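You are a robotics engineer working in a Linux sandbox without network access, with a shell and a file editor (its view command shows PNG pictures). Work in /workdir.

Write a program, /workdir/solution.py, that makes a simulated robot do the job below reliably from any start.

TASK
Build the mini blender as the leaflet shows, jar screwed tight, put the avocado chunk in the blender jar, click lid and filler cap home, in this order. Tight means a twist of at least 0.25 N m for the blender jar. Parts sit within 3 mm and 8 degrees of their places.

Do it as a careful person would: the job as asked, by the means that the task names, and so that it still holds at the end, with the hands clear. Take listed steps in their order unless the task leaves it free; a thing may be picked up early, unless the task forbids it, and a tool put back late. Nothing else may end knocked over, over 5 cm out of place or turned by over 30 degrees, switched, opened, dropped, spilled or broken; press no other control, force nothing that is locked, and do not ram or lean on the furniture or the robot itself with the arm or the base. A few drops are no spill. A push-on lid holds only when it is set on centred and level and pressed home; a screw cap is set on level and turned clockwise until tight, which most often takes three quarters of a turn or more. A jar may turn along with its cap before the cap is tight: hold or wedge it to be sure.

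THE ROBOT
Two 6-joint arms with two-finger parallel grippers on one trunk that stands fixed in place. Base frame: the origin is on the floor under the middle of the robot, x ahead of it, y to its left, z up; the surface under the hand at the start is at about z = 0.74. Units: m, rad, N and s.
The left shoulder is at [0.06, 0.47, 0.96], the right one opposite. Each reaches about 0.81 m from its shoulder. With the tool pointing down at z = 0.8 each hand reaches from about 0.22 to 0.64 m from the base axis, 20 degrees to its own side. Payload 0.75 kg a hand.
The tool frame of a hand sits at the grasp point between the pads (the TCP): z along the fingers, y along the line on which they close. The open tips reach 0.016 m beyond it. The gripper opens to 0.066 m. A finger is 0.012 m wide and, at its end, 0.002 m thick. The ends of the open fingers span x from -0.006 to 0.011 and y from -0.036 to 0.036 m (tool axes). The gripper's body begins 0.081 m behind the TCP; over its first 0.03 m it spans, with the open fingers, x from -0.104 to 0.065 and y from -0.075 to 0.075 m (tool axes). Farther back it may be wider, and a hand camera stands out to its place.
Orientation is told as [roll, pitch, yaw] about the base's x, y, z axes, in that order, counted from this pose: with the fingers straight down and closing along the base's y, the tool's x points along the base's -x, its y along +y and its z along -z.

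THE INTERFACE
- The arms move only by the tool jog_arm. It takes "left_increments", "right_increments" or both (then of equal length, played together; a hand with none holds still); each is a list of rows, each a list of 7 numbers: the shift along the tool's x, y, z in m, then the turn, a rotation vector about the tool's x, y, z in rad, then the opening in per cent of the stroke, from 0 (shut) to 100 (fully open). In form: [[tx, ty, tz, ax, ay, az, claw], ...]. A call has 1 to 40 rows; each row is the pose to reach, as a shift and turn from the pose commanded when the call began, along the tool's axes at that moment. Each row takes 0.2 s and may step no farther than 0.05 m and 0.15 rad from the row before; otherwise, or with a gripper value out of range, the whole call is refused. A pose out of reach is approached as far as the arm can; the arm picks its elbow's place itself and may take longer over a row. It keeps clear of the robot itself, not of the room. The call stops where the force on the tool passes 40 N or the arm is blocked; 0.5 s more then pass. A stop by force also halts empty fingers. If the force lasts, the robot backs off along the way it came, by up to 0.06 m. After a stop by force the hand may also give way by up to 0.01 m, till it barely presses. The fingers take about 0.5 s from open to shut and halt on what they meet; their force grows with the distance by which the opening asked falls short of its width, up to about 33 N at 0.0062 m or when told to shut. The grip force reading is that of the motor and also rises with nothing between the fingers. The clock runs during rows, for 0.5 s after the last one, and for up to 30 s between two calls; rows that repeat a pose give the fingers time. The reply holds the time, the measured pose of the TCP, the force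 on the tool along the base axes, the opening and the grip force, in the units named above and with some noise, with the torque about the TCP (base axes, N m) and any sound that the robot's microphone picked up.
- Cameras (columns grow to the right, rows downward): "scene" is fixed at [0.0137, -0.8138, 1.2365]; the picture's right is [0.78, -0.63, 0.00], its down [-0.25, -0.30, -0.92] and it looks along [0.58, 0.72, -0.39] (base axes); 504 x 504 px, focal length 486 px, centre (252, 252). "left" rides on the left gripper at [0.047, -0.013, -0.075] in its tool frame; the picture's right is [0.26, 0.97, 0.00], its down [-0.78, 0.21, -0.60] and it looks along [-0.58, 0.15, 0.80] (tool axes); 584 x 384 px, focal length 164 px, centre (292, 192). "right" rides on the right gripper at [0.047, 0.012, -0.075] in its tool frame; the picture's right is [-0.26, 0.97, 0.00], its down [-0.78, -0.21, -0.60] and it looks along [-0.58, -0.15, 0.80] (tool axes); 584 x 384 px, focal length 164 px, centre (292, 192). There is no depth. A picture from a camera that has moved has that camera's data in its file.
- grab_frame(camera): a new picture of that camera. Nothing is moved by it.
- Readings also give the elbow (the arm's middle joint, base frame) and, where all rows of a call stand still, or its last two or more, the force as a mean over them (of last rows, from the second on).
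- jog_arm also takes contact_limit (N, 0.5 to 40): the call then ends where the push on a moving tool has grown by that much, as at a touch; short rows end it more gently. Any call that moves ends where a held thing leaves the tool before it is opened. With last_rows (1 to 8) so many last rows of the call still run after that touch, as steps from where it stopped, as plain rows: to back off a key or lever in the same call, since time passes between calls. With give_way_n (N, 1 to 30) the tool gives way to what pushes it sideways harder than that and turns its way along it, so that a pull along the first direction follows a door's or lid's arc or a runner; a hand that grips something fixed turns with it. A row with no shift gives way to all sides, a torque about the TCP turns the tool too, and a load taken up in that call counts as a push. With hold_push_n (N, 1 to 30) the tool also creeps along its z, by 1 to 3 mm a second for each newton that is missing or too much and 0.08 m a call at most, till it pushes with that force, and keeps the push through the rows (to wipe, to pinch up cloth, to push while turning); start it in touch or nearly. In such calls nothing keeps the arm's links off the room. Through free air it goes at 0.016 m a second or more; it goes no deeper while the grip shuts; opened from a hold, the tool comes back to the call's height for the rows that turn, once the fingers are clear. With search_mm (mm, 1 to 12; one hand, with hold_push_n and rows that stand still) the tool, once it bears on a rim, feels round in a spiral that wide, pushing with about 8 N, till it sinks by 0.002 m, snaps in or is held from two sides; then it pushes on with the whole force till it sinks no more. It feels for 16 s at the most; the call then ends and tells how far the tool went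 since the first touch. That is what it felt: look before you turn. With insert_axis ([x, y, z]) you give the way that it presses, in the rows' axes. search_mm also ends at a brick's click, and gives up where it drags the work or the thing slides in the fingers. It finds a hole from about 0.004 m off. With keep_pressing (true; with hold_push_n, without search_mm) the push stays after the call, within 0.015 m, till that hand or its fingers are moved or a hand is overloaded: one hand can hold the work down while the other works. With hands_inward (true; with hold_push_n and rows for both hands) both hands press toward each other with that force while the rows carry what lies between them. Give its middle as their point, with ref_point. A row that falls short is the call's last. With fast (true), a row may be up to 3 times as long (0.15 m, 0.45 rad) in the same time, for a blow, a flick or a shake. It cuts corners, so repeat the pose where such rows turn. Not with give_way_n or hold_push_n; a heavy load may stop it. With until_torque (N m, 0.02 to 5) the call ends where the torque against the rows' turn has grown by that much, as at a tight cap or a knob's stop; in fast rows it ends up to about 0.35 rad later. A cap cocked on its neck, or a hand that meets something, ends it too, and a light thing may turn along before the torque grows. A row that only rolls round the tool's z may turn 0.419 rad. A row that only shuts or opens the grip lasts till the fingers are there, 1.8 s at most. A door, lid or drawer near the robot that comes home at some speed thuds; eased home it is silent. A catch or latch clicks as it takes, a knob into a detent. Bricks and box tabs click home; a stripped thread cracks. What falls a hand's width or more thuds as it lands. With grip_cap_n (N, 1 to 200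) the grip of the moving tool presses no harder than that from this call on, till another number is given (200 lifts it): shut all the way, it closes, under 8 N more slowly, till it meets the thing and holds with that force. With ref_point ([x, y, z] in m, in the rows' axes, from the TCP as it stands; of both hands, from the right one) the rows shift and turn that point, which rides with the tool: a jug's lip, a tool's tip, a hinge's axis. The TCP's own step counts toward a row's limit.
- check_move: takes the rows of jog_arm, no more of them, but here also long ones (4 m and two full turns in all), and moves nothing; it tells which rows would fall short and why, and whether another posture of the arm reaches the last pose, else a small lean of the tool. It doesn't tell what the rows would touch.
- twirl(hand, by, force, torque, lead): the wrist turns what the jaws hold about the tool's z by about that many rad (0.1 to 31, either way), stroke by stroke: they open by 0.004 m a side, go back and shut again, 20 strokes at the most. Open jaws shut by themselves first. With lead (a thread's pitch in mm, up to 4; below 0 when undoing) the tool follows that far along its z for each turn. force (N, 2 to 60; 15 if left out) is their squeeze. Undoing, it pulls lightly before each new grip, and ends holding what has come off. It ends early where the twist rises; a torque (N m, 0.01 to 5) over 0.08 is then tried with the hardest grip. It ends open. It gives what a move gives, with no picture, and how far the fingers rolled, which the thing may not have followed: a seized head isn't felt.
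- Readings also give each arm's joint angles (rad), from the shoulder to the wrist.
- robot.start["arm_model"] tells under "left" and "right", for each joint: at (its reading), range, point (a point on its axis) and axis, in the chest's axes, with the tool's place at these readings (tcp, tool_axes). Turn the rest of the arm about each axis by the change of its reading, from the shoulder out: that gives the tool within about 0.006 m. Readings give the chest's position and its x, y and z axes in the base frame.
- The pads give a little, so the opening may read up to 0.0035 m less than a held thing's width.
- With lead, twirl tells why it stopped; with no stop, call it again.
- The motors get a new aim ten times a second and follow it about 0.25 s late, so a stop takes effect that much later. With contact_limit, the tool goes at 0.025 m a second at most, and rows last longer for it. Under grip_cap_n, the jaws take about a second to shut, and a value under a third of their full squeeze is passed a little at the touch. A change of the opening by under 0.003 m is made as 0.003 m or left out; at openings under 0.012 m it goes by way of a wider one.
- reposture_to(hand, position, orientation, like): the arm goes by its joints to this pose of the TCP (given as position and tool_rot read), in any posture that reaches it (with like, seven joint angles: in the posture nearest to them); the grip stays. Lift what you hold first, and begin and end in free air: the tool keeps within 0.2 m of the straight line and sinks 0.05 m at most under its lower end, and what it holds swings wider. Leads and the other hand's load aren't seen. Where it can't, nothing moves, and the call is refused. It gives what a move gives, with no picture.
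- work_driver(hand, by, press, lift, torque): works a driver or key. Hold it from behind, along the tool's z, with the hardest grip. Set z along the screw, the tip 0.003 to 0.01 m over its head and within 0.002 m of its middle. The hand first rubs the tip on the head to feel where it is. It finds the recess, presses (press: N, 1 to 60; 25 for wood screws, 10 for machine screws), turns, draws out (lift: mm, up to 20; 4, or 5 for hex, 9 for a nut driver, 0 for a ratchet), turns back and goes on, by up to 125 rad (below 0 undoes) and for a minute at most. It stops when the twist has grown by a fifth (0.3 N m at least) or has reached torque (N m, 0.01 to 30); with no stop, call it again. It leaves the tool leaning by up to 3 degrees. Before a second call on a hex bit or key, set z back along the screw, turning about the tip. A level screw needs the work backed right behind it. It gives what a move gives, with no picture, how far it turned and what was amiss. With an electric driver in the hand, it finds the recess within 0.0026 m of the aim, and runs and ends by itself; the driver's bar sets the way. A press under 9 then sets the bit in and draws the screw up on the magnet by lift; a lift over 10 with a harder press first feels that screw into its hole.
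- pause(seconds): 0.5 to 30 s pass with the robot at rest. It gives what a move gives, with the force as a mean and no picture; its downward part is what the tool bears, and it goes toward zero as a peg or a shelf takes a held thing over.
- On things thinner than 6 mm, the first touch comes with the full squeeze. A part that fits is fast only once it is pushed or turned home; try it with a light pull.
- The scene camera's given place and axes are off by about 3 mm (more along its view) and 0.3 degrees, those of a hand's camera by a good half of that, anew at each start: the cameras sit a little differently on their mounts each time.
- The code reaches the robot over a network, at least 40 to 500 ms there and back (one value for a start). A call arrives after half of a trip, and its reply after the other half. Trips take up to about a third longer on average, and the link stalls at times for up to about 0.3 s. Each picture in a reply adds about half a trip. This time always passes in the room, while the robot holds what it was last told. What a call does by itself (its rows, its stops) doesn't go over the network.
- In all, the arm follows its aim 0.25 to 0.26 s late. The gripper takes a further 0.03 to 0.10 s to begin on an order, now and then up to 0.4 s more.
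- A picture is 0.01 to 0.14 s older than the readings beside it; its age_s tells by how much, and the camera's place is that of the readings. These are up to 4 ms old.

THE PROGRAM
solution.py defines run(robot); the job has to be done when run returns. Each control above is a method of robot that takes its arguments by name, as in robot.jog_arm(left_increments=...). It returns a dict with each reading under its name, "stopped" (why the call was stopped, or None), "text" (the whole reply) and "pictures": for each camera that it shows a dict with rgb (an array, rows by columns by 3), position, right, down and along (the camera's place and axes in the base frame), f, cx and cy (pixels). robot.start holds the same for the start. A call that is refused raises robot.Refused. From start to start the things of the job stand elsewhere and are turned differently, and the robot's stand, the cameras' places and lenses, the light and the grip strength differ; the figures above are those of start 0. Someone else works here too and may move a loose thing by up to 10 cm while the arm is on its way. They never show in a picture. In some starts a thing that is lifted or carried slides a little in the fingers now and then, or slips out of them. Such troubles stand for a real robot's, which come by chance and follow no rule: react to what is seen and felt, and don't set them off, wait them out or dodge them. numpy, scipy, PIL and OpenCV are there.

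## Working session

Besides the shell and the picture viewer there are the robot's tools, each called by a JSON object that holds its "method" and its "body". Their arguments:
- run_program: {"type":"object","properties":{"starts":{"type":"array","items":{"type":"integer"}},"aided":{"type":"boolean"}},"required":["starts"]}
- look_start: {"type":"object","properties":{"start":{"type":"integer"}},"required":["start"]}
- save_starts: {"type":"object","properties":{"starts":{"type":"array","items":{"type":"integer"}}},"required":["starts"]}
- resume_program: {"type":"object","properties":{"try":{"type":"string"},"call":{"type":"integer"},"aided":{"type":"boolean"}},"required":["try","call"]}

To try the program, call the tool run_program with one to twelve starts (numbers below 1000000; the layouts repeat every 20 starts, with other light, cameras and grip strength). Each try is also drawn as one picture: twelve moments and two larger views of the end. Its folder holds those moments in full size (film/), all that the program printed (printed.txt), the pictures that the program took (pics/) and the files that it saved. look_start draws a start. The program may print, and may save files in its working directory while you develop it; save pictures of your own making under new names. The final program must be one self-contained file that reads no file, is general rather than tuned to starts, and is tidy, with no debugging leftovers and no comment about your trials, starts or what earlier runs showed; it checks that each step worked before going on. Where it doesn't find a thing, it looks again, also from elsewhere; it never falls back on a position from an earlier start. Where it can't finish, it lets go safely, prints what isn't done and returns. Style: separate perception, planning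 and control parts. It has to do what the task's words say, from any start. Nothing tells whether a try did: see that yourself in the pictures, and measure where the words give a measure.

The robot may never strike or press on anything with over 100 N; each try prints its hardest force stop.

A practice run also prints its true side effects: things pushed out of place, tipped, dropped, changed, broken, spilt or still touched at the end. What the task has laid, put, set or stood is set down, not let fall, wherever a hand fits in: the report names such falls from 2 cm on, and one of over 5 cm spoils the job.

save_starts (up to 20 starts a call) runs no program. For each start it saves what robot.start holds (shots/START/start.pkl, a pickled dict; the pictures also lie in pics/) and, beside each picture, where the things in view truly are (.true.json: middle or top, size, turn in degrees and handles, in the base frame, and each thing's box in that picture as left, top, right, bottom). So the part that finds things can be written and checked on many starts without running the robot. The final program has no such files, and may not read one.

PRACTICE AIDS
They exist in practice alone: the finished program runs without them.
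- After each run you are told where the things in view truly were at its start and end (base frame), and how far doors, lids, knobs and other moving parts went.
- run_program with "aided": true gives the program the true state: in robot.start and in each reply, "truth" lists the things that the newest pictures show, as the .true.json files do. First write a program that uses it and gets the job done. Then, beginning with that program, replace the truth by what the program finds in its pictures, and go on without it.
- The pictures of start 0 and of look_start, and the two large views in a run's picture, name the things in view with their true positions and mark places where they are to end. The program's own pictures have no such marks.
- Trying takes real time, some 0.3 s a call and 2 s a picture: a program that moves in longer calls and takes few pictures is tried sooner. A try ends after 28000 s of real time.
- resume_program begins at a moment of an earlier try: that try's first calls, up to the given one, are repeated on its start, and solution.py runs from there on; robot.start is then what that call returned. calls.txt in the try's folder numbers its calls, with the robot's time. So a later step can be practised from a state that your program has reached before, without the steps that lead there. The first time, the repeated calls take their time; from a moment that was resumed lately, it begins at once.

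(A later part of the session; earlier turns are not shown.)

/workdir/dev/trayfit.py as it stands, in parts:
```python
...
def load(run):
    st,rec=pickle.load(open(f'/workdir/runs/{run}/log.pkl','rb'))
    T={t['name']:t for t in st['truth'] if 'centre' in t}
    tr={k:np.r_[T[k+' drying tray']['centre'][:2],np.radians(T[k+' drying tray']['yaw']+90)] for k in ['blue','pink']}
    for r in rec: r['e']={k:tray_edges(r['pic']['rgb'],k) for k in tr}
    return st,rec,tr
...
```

View /tmp/a.png

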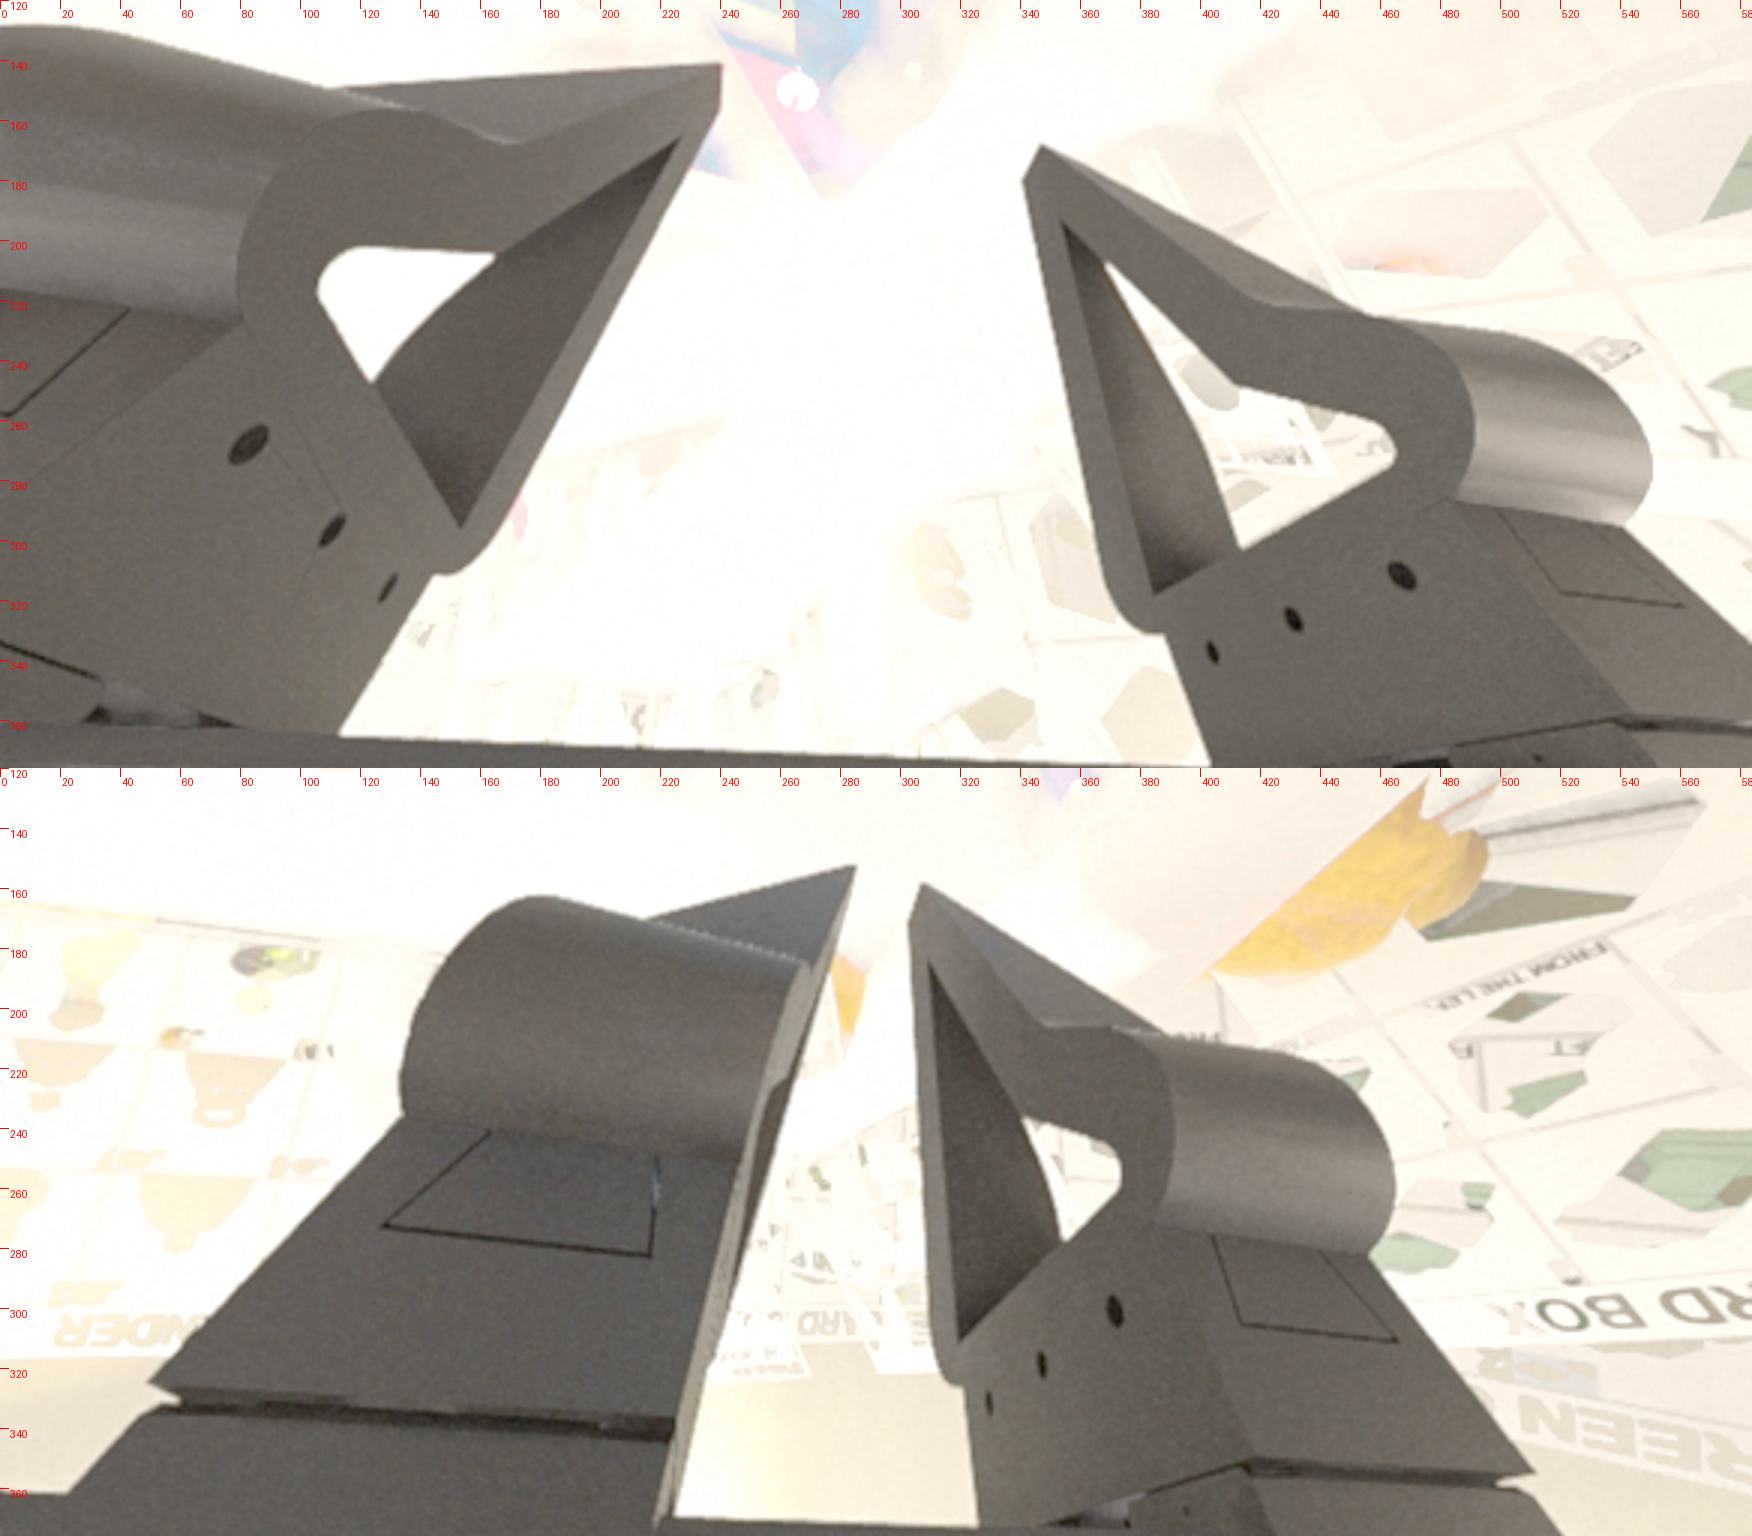

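```bash
cd /workdir; ls -la . dev src runs 2>/dev/null; cat dev/kin.py; cat dev/explib.py; cat dev/mont.py
```

```text
.:
total 32
drwxr-xr-x  7 agent agent 4096 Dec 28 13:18 .
drwxr-xr-x 22 root  root  4096 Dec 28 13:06 ..
drwxr-xr-x  2 agent agent 4096 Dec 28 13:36 dev
drwxr-xr-x  2 agent agent 4096 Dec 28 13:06 pics
drwxr-xr-x 14 agent agent 4096 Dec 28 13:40 runs
drwxr-xr-x 22 agent agent 4096 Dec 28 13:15 shots
-rw-r--r--  1 agent agent 3488 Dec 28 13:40 solution.py
drwxr-xr-x  3 agent agent 4096 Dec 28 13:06 start0

dev:
total 32
drwxr-xr-x 2 agent agent 4096 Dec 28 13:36 .
drwxr-xr-x 7 agent agent 4096 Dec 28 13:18 ..
-rw-r--r-- 1 agent agent 1869 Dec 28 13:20 explib.py
-rw-r--r-- 1 agent agent   40 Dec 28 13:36 fitkp.py
-rw-r--r-- 1 agent agent 2533 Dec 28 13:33 globfit.py
-rw-r--r-- 1 agent agent 1284 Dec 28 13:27 kin.py
-rw-r--r-- 1 agent agent 1101 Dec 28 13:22 mont.py
-rw-r--r-- 1 agent agent 3719 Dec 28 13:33 trayfit.py

runs:
total 56
drwxr-xr-x 14 agent agent 4096 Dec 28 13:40 .
drwxr-xr-x  7 agent agent 4096 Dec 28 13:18 ..
drwxr-xr-x  3 agent agent 4096 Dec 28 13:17 002_start8
drwxr-xr-x  4 agent agent 4096 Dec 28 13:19 003_start0
drwxr-xr-x  4 agent agent 4096 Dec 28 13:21 004_start0
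drwxr-xr-x  4 agent agent 4096 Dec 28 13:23 005_start2
drwxr-xr-x  4 agent agent 4096 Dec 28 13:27 006_start0
drwxr-xr-x  4 agent agent 4096 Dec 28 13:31 007_start0
drwxr-xr-x  4 agent agent 4096 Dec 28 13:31 007_start17
drwxr-xr-x  4 agent agent 4096 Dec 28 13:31 007_start20
drwxr-xr-x  4 agent agent 4096 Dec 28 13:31 007_start5
drwxr-xr-x  4 agent agent 4096 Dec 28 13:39 008_start0
drwxr-xr-x  4 agent agent 4096 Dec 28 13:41 009_start0
drwxr-xr-x  4 agent agent 4096 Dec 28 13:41 009_start14
import numpy as np
from scipy.spatial.transform import Rotation as Rot
R0=np.diag([-1.,1.,-1.])
def rpy2R(r): return Rot.from_euler('xyz',r).as_matrix()@R0
def rv(w): return Rot.from_rotvec(w).as_matrix()
def lg(R): return Rot.from_matrix(R).as_rotvec()
J6=[0,1,3,4,5,6]
class Kin:
    def __init__(s,start,h):
        m=start['arm_model'][h]
        s.at=np.array(m['at'])[J6]; s.pt=np.array(m['point'])[J6]+[0,0,0.96]; s.ax=np.array(m['axis'])[J6]; s.ax/=np.linalg.norm(s.ax,axis=1)[:,None]
        s.tcp=np.array(m['tcp'])+[0,0,0.96]; s.R=Rot.from_matrix(np.array(m['tool_axes']).T).as_matrix()
    def fk(s,q,full=False):
        R=np.eye(3);t=np.zeros(3);A=[];P=[]
        for i in range(6):
            A.append(R@s.ax[i]);P.append(R@s.pt[i]+t)
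            Ri=rv(s.ax[i]*(q[i]-s.at[i])); t=t+R@(s.pt[i]-Ri@s.pt[i]); R=R@Ri
        p=R@s.tcp+t
        if full: return p,R@s.R,np.array(A),np.array(P)
        return p,R@s.R
    def jac(s,q):
        p,R,A,P=s.fk(q,True)
        return np.vstack([np.cross(A,p-P).T,A.T])
    def ik(s,p,R,q):
        q=np.array(q,float)
        for k in range(30):
            p1,R1=s.fk(q); e=np.r_[p-p1,lg(R@R1.T)]
            if np.abs(e).max()<1e-7:break
            J=s.jac(q); q+=np.linalg.solve(J.T@J+1e-8*np.eye(6),J.T@e)
        return q
import numpy as np, pickle, time, os
from scipy.spatial.transform import Rotation as Rot
R0=np.diag([-1.,1.,-1.])
def rpy2R(r): return Rot.from_euler('xyz',r).as_matrix()@R0
def R2rpy(R): return Rot.from_matrix(R@R0).as_euler('xyz')
class Ex:
    def __init__(s,robot):
        s.r=robot; s.last=robot.start; s.log=[]; s.claw={'left':100,'right':100}
        s.rec('start',robot.start)
    def rec(s,tag,rep):
        s.last=rep
        s.log.append((tag,rep)); return rep
    def pose(s,h): return np.array(s.last[h+'_position']),rpy2R(s.last[h+'_tool_rot'])
    def rows(s,h,p,R,claw,step=0.03,rstep=0.12,hold=0):
        p0,Rc=s.pose(h)
        d=Rc.T@(np.array(p)-p0); w=Rot.from_matrix(Rc.T@R).as_rotvec()
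        n=int(max(1,np.ceil(np.linalg.norm(d)/step),np.ceil(np.linalg.norm(w)/rstep)))
        rows=[list(map(float,list(d*(i+1)/n)+list(w*(i+1)/n)+[claw])) for i in range(n)]
        return rows+[rows[-1]]*hold
    def go(s,h,p,rpy=(0,0,0),claw=None,tag='go',step=0.03,hold=0,**kw):
        if claw is not None: s.claw[h]=claw
        R=rpy2R(rpy) if np.ndim(rpy)==1 else rpy
        rep=s.r.jog_arm(**{h+'_increments':s.rows(h,p,R,s.claw[h],step=step,hold=hold)},**kw)
        s.rec(tag,rep); s.show(h,tag)
        return rep
    def show(s,h,tag=''):
        r=s.last
        print(len(s.log)-1,tag,'t',r['time_s'],h,r[h+'_position'],r[h+'_tool_rot'],'F',r[h+'_wrist_force'],'T',r[h+'_torque'],'w',r[h+'_gripper_width'],r[h+'_finger_force'],r['stopped'],list(r.get('pictures',{})))
    def grab(s,c,tag='grab'):
        rep=s.r.grab_frame(camera=c)
        s.log.append((tag,rep)); return rep
    def save(s):
        pickle.dump(s.log,open('log.pkl','wb'))
SH={'left':np.array([0.06,0.47,0.96]),'right':np.array([0.06,-0.47,0.96])}
def radial(h,p,tilt,dyaw=0):
    d=np.array(p)-SH[h]; return [0,-np.radians(tilt),np.arctan2(d[1],d[0])+np.radians(dyaw)]
import sys,glob
from PIL import Image, ImageDraw
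def mont(files,out,cols=3,crop=None,scale=1.0,gamma=1.0):
    ims=[]
    for f in files:
        im=Image.open(f).convert('RGB')
        if crop: im=im.crop(crop)
        if scale!=1: im=im.resize((int(im.width*scale),int(im.height*scale)),Image.BICUBIC)
        if gamma!=1: im=im.point(lambda v:int(255*(v/255)**gamma))
        ImageDraw.Draw(im).text((3,3),f.split('/')[-1],fill=(255,0,255))
        ims.append(im)
    w=max(i.width for i in ims);h=max(i.height for i in ims)
    W=Image.new('RGB',(w*min(cols,len(ims)),h*((len(ims)+cols-1)//cols)))
    for i,im in enumerate(ims): W.paste(im,((i%cols)*w,(i//cols)*h))
    W.save(out)
if __name__=='__main__':
    import argparse
    a=argparse.ArgumentParser(); a.add_argument('files',nargs='+'); a.add_argument('-o',default='/tmp/a.png'); a.add_argument('-c',type=int,default=3); a.add_argument('--crop'); a.add_argument('-s',type=float,default=1); a.add_argument('-g',type=float,default=1)
    a=a.parse_args(); mont(a.files,a.o,a.c,tuple(map(int,a.crop.split(','))) if a.crop else None,a.s,a.g)
```

```bash
cd /workdir; cat dev/trayfit.py; cat dev/globfit.py; cat solution.py
```

```text
import sys; sys.path.insert(0,'/workdir/dev')
from kin import *
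import pickle, cv2
from scipy.optimize import least_squares
from scipy.ndimage import map_coordinates
np.set_printoptions(precision=2,suppress=True,linewidth=200)
def tray_edges(rgb,kind):
    im=cv2.GaussianBlur(rgb.astype(np.float32),(0,0),0.7)+4
    r,g,b=im[...,0],im[...,1],im[...,2]
    if kind=='blue': s=np.log(b/r); m=(s>0.2)&(b>g*1.04)&(b>45)
    else: s=np.log(np.sqrt(r*b)/g); m=(s>0.06)&(r>1.17*g)&(b>0.95*g)&(r>70)
    n,lab,st,_=cv2.connectedComponentsWithStats(m.astype(np.uint8))
    if n<2: return np.zeros((0,2))
    m=np.isin(lab,[i for i in range(1,n) if st[i,4]>400]).astype(np.uint8)
    cs,_=cv2.findContours(m,cv2.RETR_EXTERNAL,cv2.CHAIN_APPROX_NONE)
    out=[]
    for c in cs:
        c=c[:,0].astype(float)
        t=np.roll(c,-4,0)-np.roll(c,4,0); t/=np.linalg.norm(t,axis=1)[:,None]+1e-9
        nrm=np.c_[-t[:,1],t[:,0]]
        d=np.arange(-3,5.1,0.25)
        P=c[:,None]+nrm[:,None]*d[None,:,None]
        ok=(P[...,0].min(1)>1)&(P[...,0].max(1)<582)&(P[...,1].min(1)>1)&(P[...,1].max(1)<382)
        C=np.stack([map_coordinates(im[...,k],[P[...,1],P[...,0]],order=1) for k in range(3)],-1)
        o=C[:,-4:].mean(1)
        ok&=(np.isfinite(o).all(1))&(o.min(1)>80)&(o.max(1)/o.min(1)<1.35)&(o[:,0]>=o[:,2]*0.95)&(o[:,0]<o[:,1]*1.15)
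        L=(C/255)**2.2
        gr=np.diff(L[...,0 if kind=='blue' else 1],axis=1); k=gr.argmax(1)
        for i in np.where(ok&(k>3)&(k<len(d)-6))[0][::2]:
            w=np.clip(gr[i,k[i]-4:k[i]+5]-0.3*gr[i,k[i]],0,None); x=(w*(d[k[i]-4:k[i]+5]+0.125)).sum()/(w.sum()+1e-12)
            out.append(c[i]+nrm[i]*x)
    return np.array(out).reshape(-1,2)
def sdf(xy,hx,hy,r):
    q=np.abs(xy)-[hx-r,hy-r]
    return np.linalg.norm(np.maximum(q,0),axis=-1)+np.minimum(q.max(-1),0)-r
G0=np.array([0.135,0.115,0.015,0.751,0.003,0.741])
def resid(uv,p,Rc,pic,tr,G=G0,off=0.5):
    def f(uv):
        d=np.c_[(uv[:,0]+off-pic['cx'])/pic['f'],(uv[:,1]+off-pic['cy'])/pic['f'],np.ones(len(uv))]@Rc.T
        d[:,2]=np.minimum(d[:,2],-0.05)
        c,s=np.cos(tr[2]),np.sin(tr[2]); o=[]
        for z,sh in [(G[3],0),(G[5],G[4])]:
            xy=(p[:2]+d[:,:2]*((z-p[2])/d[:,2])[:,None]-tr[:2])@np.array([[c,-s],[s,c]])
            o.append(sdf(xy,G[0],G[1],G[2])+sh)
        return np.minimum(*o)
    a=f(uv); g=np.hypot(f(uv+[.5,0])-a,f(uv+[0,.5])-a)*2
    return a/np.maximum(g,1e-5)
def camR(pic): return Rot.from_matrix(np.c_[pic['right'],pic['down'],pic['along']]).as_matrix()
def load(run):
    st,rec=pickle.load(open(f'/workdir/runs/{run}/log.pkl','rb'))
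    T={t['name']:t for t in st['truth'] if 'centre' in t}
    tr={k:np.r_[T[k+' drying tray']['centre'][:2],np.radians(T[k+' drying tray']['yaw']+90)] for k in ['blue','pink']}
    for r in rec: r['e']={k:tray_edges(r['pic']['rgb'],k) for k in tr}
    return st,rec,tr
if __name__=='__main__':
  for run in sys.argv[1:]:
    st,rec,tr=load(run)
    for r in rec:
        pic=r['pic']; k='blue' if r['h']=='left' else 'pink'; uv=r['e'][k]
        if len(uv)<80: continue
        Rc=camR(pic); x=np.zeros(6)
        for sc in [10,3,0.7]:
            o=least_squares(lambda x:np.r_[resid(uv,pic['position']+x[:3],rv(x[3:])@Rc,pic,tr[k]),x[:3]/0.03,x[3:]/0.1],x,loss='cauchy',f_scale=sc,x_scale=0.01); x=o.x
        Rt=rpy2R(r['rep'][r['h']+'_tool_rot']); pt=np.array(r['rep'][r['h']+'_position'])
        dt=x[:3]+(rv(x[3:])-np.eye(3))@(pt-pic['position'])
        C=np.linalg.inv(o.jac.T@o.jac)
        print(r['h'],len(uv),'med %.2f'%np.median(np.abs(o.fun)),'tcp',1000*dt,'rot',np.degrees(x[3:]),'tool',np.degrees(Rt.T@x[3:]),'sd',np.degrees(np.sqrt(np.diag(C))[3:]).max().round(2),np.degrees(r['rep'][r['h']+'_tool_rot']).round())
from trayfit import *
import warnings; warnings.simplefilter('ignore')
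def prep(run):
    st,rec,tr=load(run)
    K={h:Kin(st,h) for h in ['left','right']}
    for r in rec:
        h=r['h']; rep=r['rep']
        r['pt']=np.array(rep[h+'_position']); r['Rt']=rpy2R(rep[h+'_tool_rot'])
        r['q']=K[h].ik(r['pt'],r['Rt'],np.array(rep[h+'_joint angles'])[J6]); r['J']=K[h].jac(r['q'])
        r['qc']=K[h].ik(*r['cmd'],r['q'])
        r['Rc']=camR(r['pic']); r['fk']=K[h].fk(r['q'],True)
    return st,rec,tr,K
def feats(r,model):
    J=r['J']; cols=[J[:,i] for i in range(6)]; sd=[.01,.01,.01,.05,.05,.08]
    p,R,A,P=r['fk']
    if 'g' in model:
        for i in [1,2,3,4]:
            com=p-0.1*R[:,2]; tau=A[i]@np.cross(com-P[i],[0,0,-1])
            cols.append(J[:,i]*tau); sd.append(0.05 if i<3 else 0.3)
    if 't' in model:
        for k in range(3): cols.append(np.r_[R[:,k],0,0,0]); sd.append(0.01)
        for k in range(2): cols.append(np.r_[0,0,0,R[:,k]]); sd.append(0.05)
    if 'c' in model:
        for k in range(3): cols.append(np.r_[R[:,k],0,0,0]); sd.append(0.002)
        for k in range(2): cols.append(np.r_[np.cross(R[:,k],p-r['pic']['position']),R[:,k]]); sd.append(0.003)
    if 'b' in model:
        for k in range(3): cols.append(np.eye(6)[k]); sd.append(0.005)
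    if 'd' in model:
        for i in range(6): cols.append(J[:,i]*(r['qc'][i]-r['q'][i])); sd.append(0.5)
    return np.array(cols).T,np.array(sd)
def campose(r,dx):
    D=rv(dx[3:]); return r['pt']+dx[:3]+D@(r['pic']['position']-r['pt']),D@r['Rc']
def fit(rec,tr,h,model,G=G0,x0=None):
    rs=[r for r in rec if r['h']==h]; k='blue' if h=='left' else 'pink'
    F=[feats(r,model)[0] for r in rs]; sd=feats(rs[0],model)[1]; n=len(sd)
    def res(x):
        t=tr[k]+x[n:n+3]*[.0005,.0005,.005]; g=G+x[n+3:]*0.002
        return np.concatenate([resid(r['e'][k],*campose(r,f@(x[:n]*sd)),r['pic'],t,g) for r,f in zip(rs,F) if len(r['e'][k])]+[x])
    x=np.zeros(n+9)
    for sc in [8,2,0.5]:
        o=least_squares(res,x,loss='cauchy',f_scale=sc,max_nfev=15); x=o.x
    e=np.abs(o.fun[:-len(x)])
    return x[:n]*sd,tr[k]+x[n:n+3]*[.0005,.0005,.005],G+x[n+3:]*0.002,np.median(e),np.mean(e<1),rs,F
if __name__=='__main__':
    for run in sys.argv[2:]:
        st,rec,tr,K=prep(run)
        for h in ['left','right']:
            for model in sys.argv[1].split(','):
                x,t,G,med,inl,rs,F=fit(rec,tr,h,model)
                print(run,h,model,'med %.3f inl %.2f'%(med,inl),'off deg',np.degrees(x[:6]),'rest',1000*x[6:],'G',1000*G)
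import numpy as np
from scipy.spatial.transform import Rotation as Rot
R0=np.diag([-1.,1.,-1.])
def rpy2R(r): return Rot.from_euler('xyz',r).as_matrix()@R0
def rv(w): return Rot.from_rotvec(w).as_matrix()
def lg(R): return Rot.from_matrix(R).as_rotvec()
J6=[0,1,3,4,5,6]
class Kin:
    def __init__(s,start,h):
        m=start['arm_model'][h]
        s.at=np.array(m['at'])[J6]; s.pt=np.array(m['point'])[J6]+[0,0,0.96]; s.ax=np.array(m['axis'])[J6]; s.ax/=np.linalg.norm(s.ax,axis=1)[:,None]
        s.tcp=np.array(m['tcp'])+[0,0,0.96]; s.R=Rot.from_matrix(np.array(m['tool_axes']).T).as_matrix()
    def fk(s,q,full=False):
        R=np.eye(3);t=np.zeros(3);A=[];P=[]
        for i in range(6):
            A.append(R@s.ax[i]);P.append(R@s.pt[i]+t)
            Ri=rv(s.ax[i]*(q[i]-s.at[i])); t=t+R@(s.pt[i]-Ri@s.pt[i]); R=R@Ri
        p=R@s.tcp+t
        if full: return p,R@s.R,np.array(A),np.array(P)
        return p,R@s.R
    def jac(s,q):
        p,R,A,P=s.fk(q,True)
        return np.vstack([np.cross(A,p-P).T,A.T])
    def ik(s,p,R,q):
        q=np.array(q,float)
        for k in range(30):
            p1,R1=s.fk(q); e=np.r_[p-p1,lg(R@R1.T)]
            if np.abs(e).max()<1e-7:break
            J=s.jac(q); q+=np.linalg.solve(J.T@J+1e-8*np.eye(6),J.T@e)
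        return q
import pickle
def run(robot):
    np.set_printoptions(precision=1,suppress=True,linewidth=200)
    h='left'; K=Kin(robot.start,h); C=[None,None]; out=[]; S={'claw':0,'q':K.at}
    T={t['name']:t for t in robot.start['truth'] if 'centre' in t}
    b=T['mini blender base']['centre']
    def rec(tag,rep,pic=False):
        q=K.ik(np.array(rep[h+'_position']),rpy2R(rep[h+'_tool_rot']),np.array(rep[h+'_joint angles'])[J6]); qc=K.ik(*C,q); S['q']=q; S['qc']=qc
        P=robot.grab_frame(camera=h)['pictures'][h] if pic else None
        out.append((tag,C[0].copy(),C[1].copy(),rep,P))
        F=np.array(rep.get(h+'_mean force',rep[h+'_wrist_force'])); S['F']=F
        p,R,A,Pt=K.fk(q,True); tip=p+0.014*R[:,2]
        print(tag,1000*p,1000*(qc-q),F,rep[h+'_torque'],np.einsum('ij,ij->i',A,np.cross(tip-Pt,F)),rep['stopped'])
    def path(poses,tag,pic=False,**kw):
        rows=[list(map(float,np.r_[C[1].T@(p-C[0]),lg(C[1].T@R),S['claw']])) for p,R in poses]
        rep=robot.jog_arm(left_increments=rows,**kw); C[:]=poses[-1]; rec(tag,rep,pic); return rep
    def to(p,R=None,tag='to',pic=False,hold=0,**kw):
        R=C[1] if R is None else R; p=np.array(p,float); w=lg(C[1].T@R)
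        n=int(max(1,np.ceil(np.linalg.norm(p-C[0])/0.03),np.ceil(np.linalg.norm(w)/0.12)))
        P=[(C[0]+(p-C[0])*(i+1)/n,C[1]@rv(w*(i+1)/n)) for i in range(n)]
        return path(P+P[-1:]*hold,tag,pic,**kw)
    try:
        p0=np.array([b[0]-0.17,b[1]+0.05,0.90]); C[:]=[p0,R0]
        rec('repost',robot.reposture_to(hand=h,position=p0.tolist(),orientation=[0,0,0]))
        to(p0-[0,0,0.125])
        z=0.775
        while S['F'][2]<4:
            z-=0.003; to([p0[0],p0[1],z],hold=2,pic=True)
        q0=S['q'].copy(); e0=np.array([0,-19,-8,0,0,4])/1000
        for e in [(0,25,15,0,0,0),(0,35,22,0,0,0),(0,45,30,0,0,0),(0,55,30,0,0,0),(0,55,40,0,0,0),(0,55,40,0,10,0),(0,55,40,0,-10,0),(0,55,40,0,0,0),(10,55,40,0,0,0),(20,55,40,0,0,0),(-20,55,40,0,0,0),(0,55,40,20,0,0),(0,55,40,-20,0,0),(0,55,40,0,0,0),(0,65,45,0,0,0),(0,45,30,0,0,0),(0,25,15,0,0,0)]:
            path([K.fk(q0+e0+np.array(e)/1000)]*3,str(e),pic=True)
        to(p0)
    finally:
        pickle.dump((robot.start,out),open('log.pkl','wb'))
```

View /workdir/start0/pics/000_scene.png

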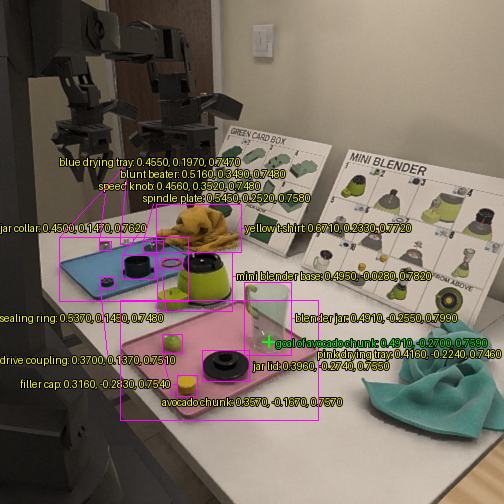

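```bash
cd /workdir; ls runs/004_start0/pics/*.png | head -50; cat runs/004_start0/printed.txt | cut -c1-200 | head -60; python3 -c "
import json;print(json.dumps(json.load(open('shots/0/pics/000_scene.true.json')))[:5000])"
```

```text
runs/004_start0/pics/000_left.png
runs/004_start0/pics/000_right.png
runs/004_start0/pics/000_scene.png
runs/004_start0/pics/002_left.png
runs/004_start0/pics/004_left.png
runs/004_start0/pics/007_left.png
runs/004_start0/pics/009_left.png
runs/004_start0/pics/011_left.png
runs/004_start0/pics/013_left.png
runs/004_start0/pics/016_left.png
runs/004_start0/pics/018_left.png
runs/004_start0/pics/021_left.png
runs/004_start0/pics/023_left.png
runs/004_start0/pics/026_right.png
runs/004_start0/pics/028_right.png
runs/004_start0/pics/032_right.png
runs/004_start0/pics/035_right.png
runs/004_start0/pics/038_right.png
runs/004_start0/pics/040_right.png
runs/004_start0/pics/042_right.png
runs/004_start0/pics/045_right.png
runs/004_start0/pics/048_right.png
runs/004_start0/pics/050_right.png
runs/004_start0/pics/053_right.png
runs/004_start0/pics/055_right.png
runs/004_start0/pics/058_right.png
runs/004_start0/pics/060_right.png
1 go t 1.8 left [0.4008, 0.2002, 0.9456] [0.005, 0.017, 0.006] F [3.7, -2.8, 0.3] T [0.08, 0.09, 0.0] w 0.066 0.1 None []
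3 go t 4.0 left [0.3721, 0.1338, 0.8307] [-0.015, -0.021, 0.0] F [0.4, -0.2, 2.4] T [0.05, 0.04, 0.04] w 0.066 0.1 None []
5 go t 5.7 left [0.3708, 0.1366, 0.7854] [0.003, -0.004, -0.01] F [-0.3, 0.1, 1.1] T [0.05, 0.06, -0.02] w 0.066 0.1 None []
7 go t 7.5 left [0.4485, 0.1494, 0.8146] [0.004, 0.007, 0.002] F [-4.2, 2.9, 0.6] T [-0.05, -0.12, 0.01] w 0.066 0.0 None []
9 go t 8.8 left [0.4699, 0.1467, 0.8008] [-0.002, 0.0, 0.004] F [-3.9, 2.8, 0.8] T [-0.08, -0.05, 0.01] w 0.066 0.0 None []
11 go t 10.6 left [0.5359, 0.1435, 0.7889] [0.0, 0.003, 0.003] F [-5.8, 4.1, 0.8] T [-0.04, -0.08, 0.03] w 0.066 0.1 None []
13 go t 12.6 left [0.527, 0.2545, 0.7883] [0.007, 0.024, 0.003] F [5.6, -1.6, -1.9] T [0.05, 0.09, 0.0] w 0.066 0.0 None []
15 go t 14.8 left [0.4573, 0.351, 0.7755] [-0.009, -0.01, -0.005] F [4.2, -0.7, -2.3] T [0.03, 0.06, 0.05] w 0.066 0.0 None []
17 go t 16.4 left [0.516, 0.3485, 0.7833] [-0.007, -0.014, 0.004] F [-3.8, 1.2, 0.9] T [-0.05, -0.07, 0.03] w 0.066 0.1 None []
19 go t 19.1 left [0.4002, 0.2504, 0.941] [0.019, 0.017, -0.009] F [0.4, 0.1, -2.6] T [-0.06, -0.09, 0.04] w 0.066 0.0 None []
21 go t 22.1 right [0.318, -0.2806, 0.7967] [0.012, -0.012, -0.002] F [-0.1, 0.2, 1.7] T [-0.06, 0.07, 0.0] w 0.066 0.0 None []
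23 go t 23.9 right [0.3908, -0.2739, 0.7841] [-0.009, 0.007, 0.0] F [-2.9, -1.6, 1.1] T [0.06, -0.07, -0.01] w 0.066 0.0 None []
25 go t 25.7 right [0.3957, -0.2759, 0.8888] [-0.012, 0.025, 0.002] F [-0.5, 0.2, -2.1] T [0.01, -0.1, 0.01] w 0.066 0.0 None []
26 go t 27.4 right [0.4923, -0.2699, 0.9017] [0.014, -0.014, -0.001] F [-3.3, -1.4, 0.0] T [0.03, -0.07, 0.0] w 0.066 0.0 None []
28 go t 28.5 right [0.4894, -0.2723, 0.9172] [-0.009, 0.021, -0.002] F [-0.6, 0.4, -2.1] T [0.07, -0.04, 0.01] w 0.066 0.0 None []
29 go t 31.2 right [0.5159, -0.0275, 0.9136] [-0.016, -0.447, 0.779] F [-3.5, -4.3, 0.2] T [-0.01, 0.08, -0.03] w 0.066 0.1 None []
31 go t 33.0 right [0.5201, -0.0237, 0.8573] [-0.007, -0.455, 0.775] F [0.2, 0.1, 1.5] T [-0.06, 0.06, 0.02] w 0.066 0.0 None []
33 go t 34.6 right [0.5291, -0.0148, 0.8435] [0.003, -0.307, 0.773] F [-7.3, -6.8, 3.7] T [0.06, 0.04, 0.11] w 0.066 0.0 None []
35 go t 37.1 right [0.4292, -0.042, 0.8411] [-0.018, 0.014, 0.077] F [4.5, 6.0, -0.7] T [-0.09, 0.05, 0.0] w 0.066 0.0 None []
37 go t 38.7 right [0.431, -0.0303, 0.8161] [0.009, -0.011, 0.082] F [-3.7, -4.8, 1.0] T [-0.1, 0.1, 0.02] w 0.066 0.0 None []
39 go t 40.4 right [0.4293, -0.0306, 0.8868] [-0.01, 0.007, -0.005] F [-0.4, -2.5, -1.4] T [0.01, -0.05, 0.03] w 0.066 0.1 None []
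40 go t 41.6 right [0.4805, -0.0358, 0.9043] [0.014, -0.11, 0.009] F [-3.0, -4.3, -0.6] T [0.08, 0.0, 0.0] w 0.066 0.1 None []
42 go t 43.7 right [0.6081, -0.1155, 0.9175] [0.01, -0.375, 0.075] F [0.2, 0.1, 0.4] T [-0.03, 0.1, 0.02] w 0.066 0.0 None []
44 go t 46.0 right [0.6604, -0.2505, 0.9215] [-0.002, -0.491, 0.103] F [7.3, 3.2, 0.9] T [-0.07, 0.04, -0.03] w 0.066 0.1 None []
46 go t 47.4 right [0.6444, -0.2493, 0.9] [0.0, -0.454, 0.103] F [6.9, 4.3, -0.1] T [-0.06, 0.07, 0.0] w 0.066 0.0 None []
48 go t 49.3 right [0.6437, -0.1476, 0.8866] [0.012, -0.469, 0.101] F [-5.8, -4.3, -1.1] T [0.08, -0.03, 0.03] w 0.066 0.0 None []
50 go t 50.6 right [0.6439, -0.1273, 0.8809] [0.007, -0.462, 0.098] F [-4.3, -2.7, -0.1] T [0.05, -0.05, 0.03] w 0.066 0.0 None []
{"time_s": 0.0, "things": [{"name": "jar collar", "centre": [0.45, 0.147, 0.762], "size": [0.074, 0.059, 0.035], "yaw": -30.0, "tilt": 0, "foot_top_z": [0.744, 0.78], "box": [122, 255, 155, 279]}, {"name": "spindle plate", "centre": [0.545, 0.252, 0.758], "size": [0.05, 0.05, 0.026], "yaw": -70.0, "tilt": 0, "foot_top_z": [0.745, 0.772], "box": [143, 240, 163, 252]}, {"name": "sealing ring", "centre": [0.537, 0.145, 0.748], "size": [0.05, 0.05, 0.005], "yaw": -90.0, "tilt": 0, "foot_top_z": [0.745, 0.75], "box": [161, 258, 182, 268]}, {"name": "drive coupling", "centre": [0.37, 0.137, 0.751], "size": [0.028, 0.027, 0.014], "yaw": -90.0, "tilt": 0, "foot_top_z": [0.744, 0.758], "box": [100, 277, 114, 288]}, {"name": "speed knob", "centre": [0.456, 0.352, 0.748], "size": [0.03, 0.03, 0.016], "yaw": -93.0, "tilt": 0, "foot_top_z": [0.74, 0.756], "box": [99, 241, 111, 250]}, {"name": "blunt beater", "centre": [0.516, 0.349, 0.748], "size": [0.035, 0.035, 0.016], "yaw": -112.0, "tilt": 0, "foot_top_z": [0.74, 0.756], "box":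 [120, 237, 133, 244]}, {"name": "blender jar", "centre": [0.491, -0.255, 0.799], "size": [0.104, 0.072, 0.11], "yaw": -91.0, "tilt": 0, "foot_top_z": [0.744, 0.854], "box": [244, 282, 291, 355]}, {"name": "avocado chunk", "centre": [0.357, -0.167, 0.757], "size": [0.038, 0.03, 0.027], "yaw": 114.0, "tilt": 0, "foot_top_z": [0.744, 0.771], "box": [162, 334, 182, 353]}, {"name": "blender jar", "top": [0.491, -0.27, 0.759], "size": [0.048, 0.048], "yaw": 89.0}, {"name": "jar lid", "centre": [0.396, -0.274, 0.755], "size": [0.077, 0.077, 0.023], "yaw": -91.0, "tilt": 0, "foot_top_z": [0.744, 0.767], "box": [202, 350, 249, 381]}, {"name": "filler cap", "centre": [0.316, -0.283, 0.754], "size": [0.03, 0.03, 0.02], "yaw": -91.0, "tilt": 0, "foot_top_z": [0.744, 0.764], "box": [177, 375, 197, 396]}, {"name": "pink drying tray", "centre": [0.416, -0.224, 0.746], "size": [0.23, 0.27, 0.012], "yaw": -91.0, "tilt": 0, "foot_top_z": [0.74, 0.752], "box": [120, 300, 318, 420]}, {"name": "blue drying tray", "centre": [0.455, 0.197, 0.747], "size": [0.23, 0.27, 0.012], "yaw": -90.0, "tilt": 0, "foot_top_z": [0.74, 0.754], "box": [59, 237, 188, 301]}, {"name": "mini blender base", "centre": [0.495, -0.028, 0.782], "size": [0.12, 0.162, 0.084], "yaw": -90.0, "tilt": 0, "foot_top_z": [0.74, 0.824], "box": [157, 252, 232, 311]}, {"name": "yellow t-shirt", "centre": [0.671, 0.233, 0.772], "corners": [[0.573, 0.277, 0.741], [0.743, 0.133, 0.743], [0.773, 0.182, 0.744], [0.625, 0.351, 0.748]], "top_z": 0.85, "own_corners": [[0.751, 0.237, 0.741], [0.679, 0.229, 0.741], [0.623, 0.331, 0.741], [0.727, 0.156, 0.741]], "lies_open": 0.21, "neck": [0.588, 0.256, 0.746], "box": [156, 204, 241, 252]}]}
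```

```bash
cd /workdir; P=runs/004_start0/pics; python3 dev/mont.py $P/007_left.png $P/011_left.png $P/013_left.png $P/016_left.png $P/018_left.png $P/021_left.png -o /tmp/a.png -c 2 --crop 120,40,460,260 -s 2.2;  python3 dev/mont.py $P/026_right.png $P/028_right.png $P/035_right.png $P/040_right.png $P/042_right.png $P/048_right.png -o /tmp/b.png -c 2 --crop 120,40,460,260 -s 2.2; python3 dev/mont.py $P/053_right.png $P/055_right.png $P/058_right.png $P/060_right.png -o /tmp/c.png -c 2 -s 1.5
```

```text
(no output)
```

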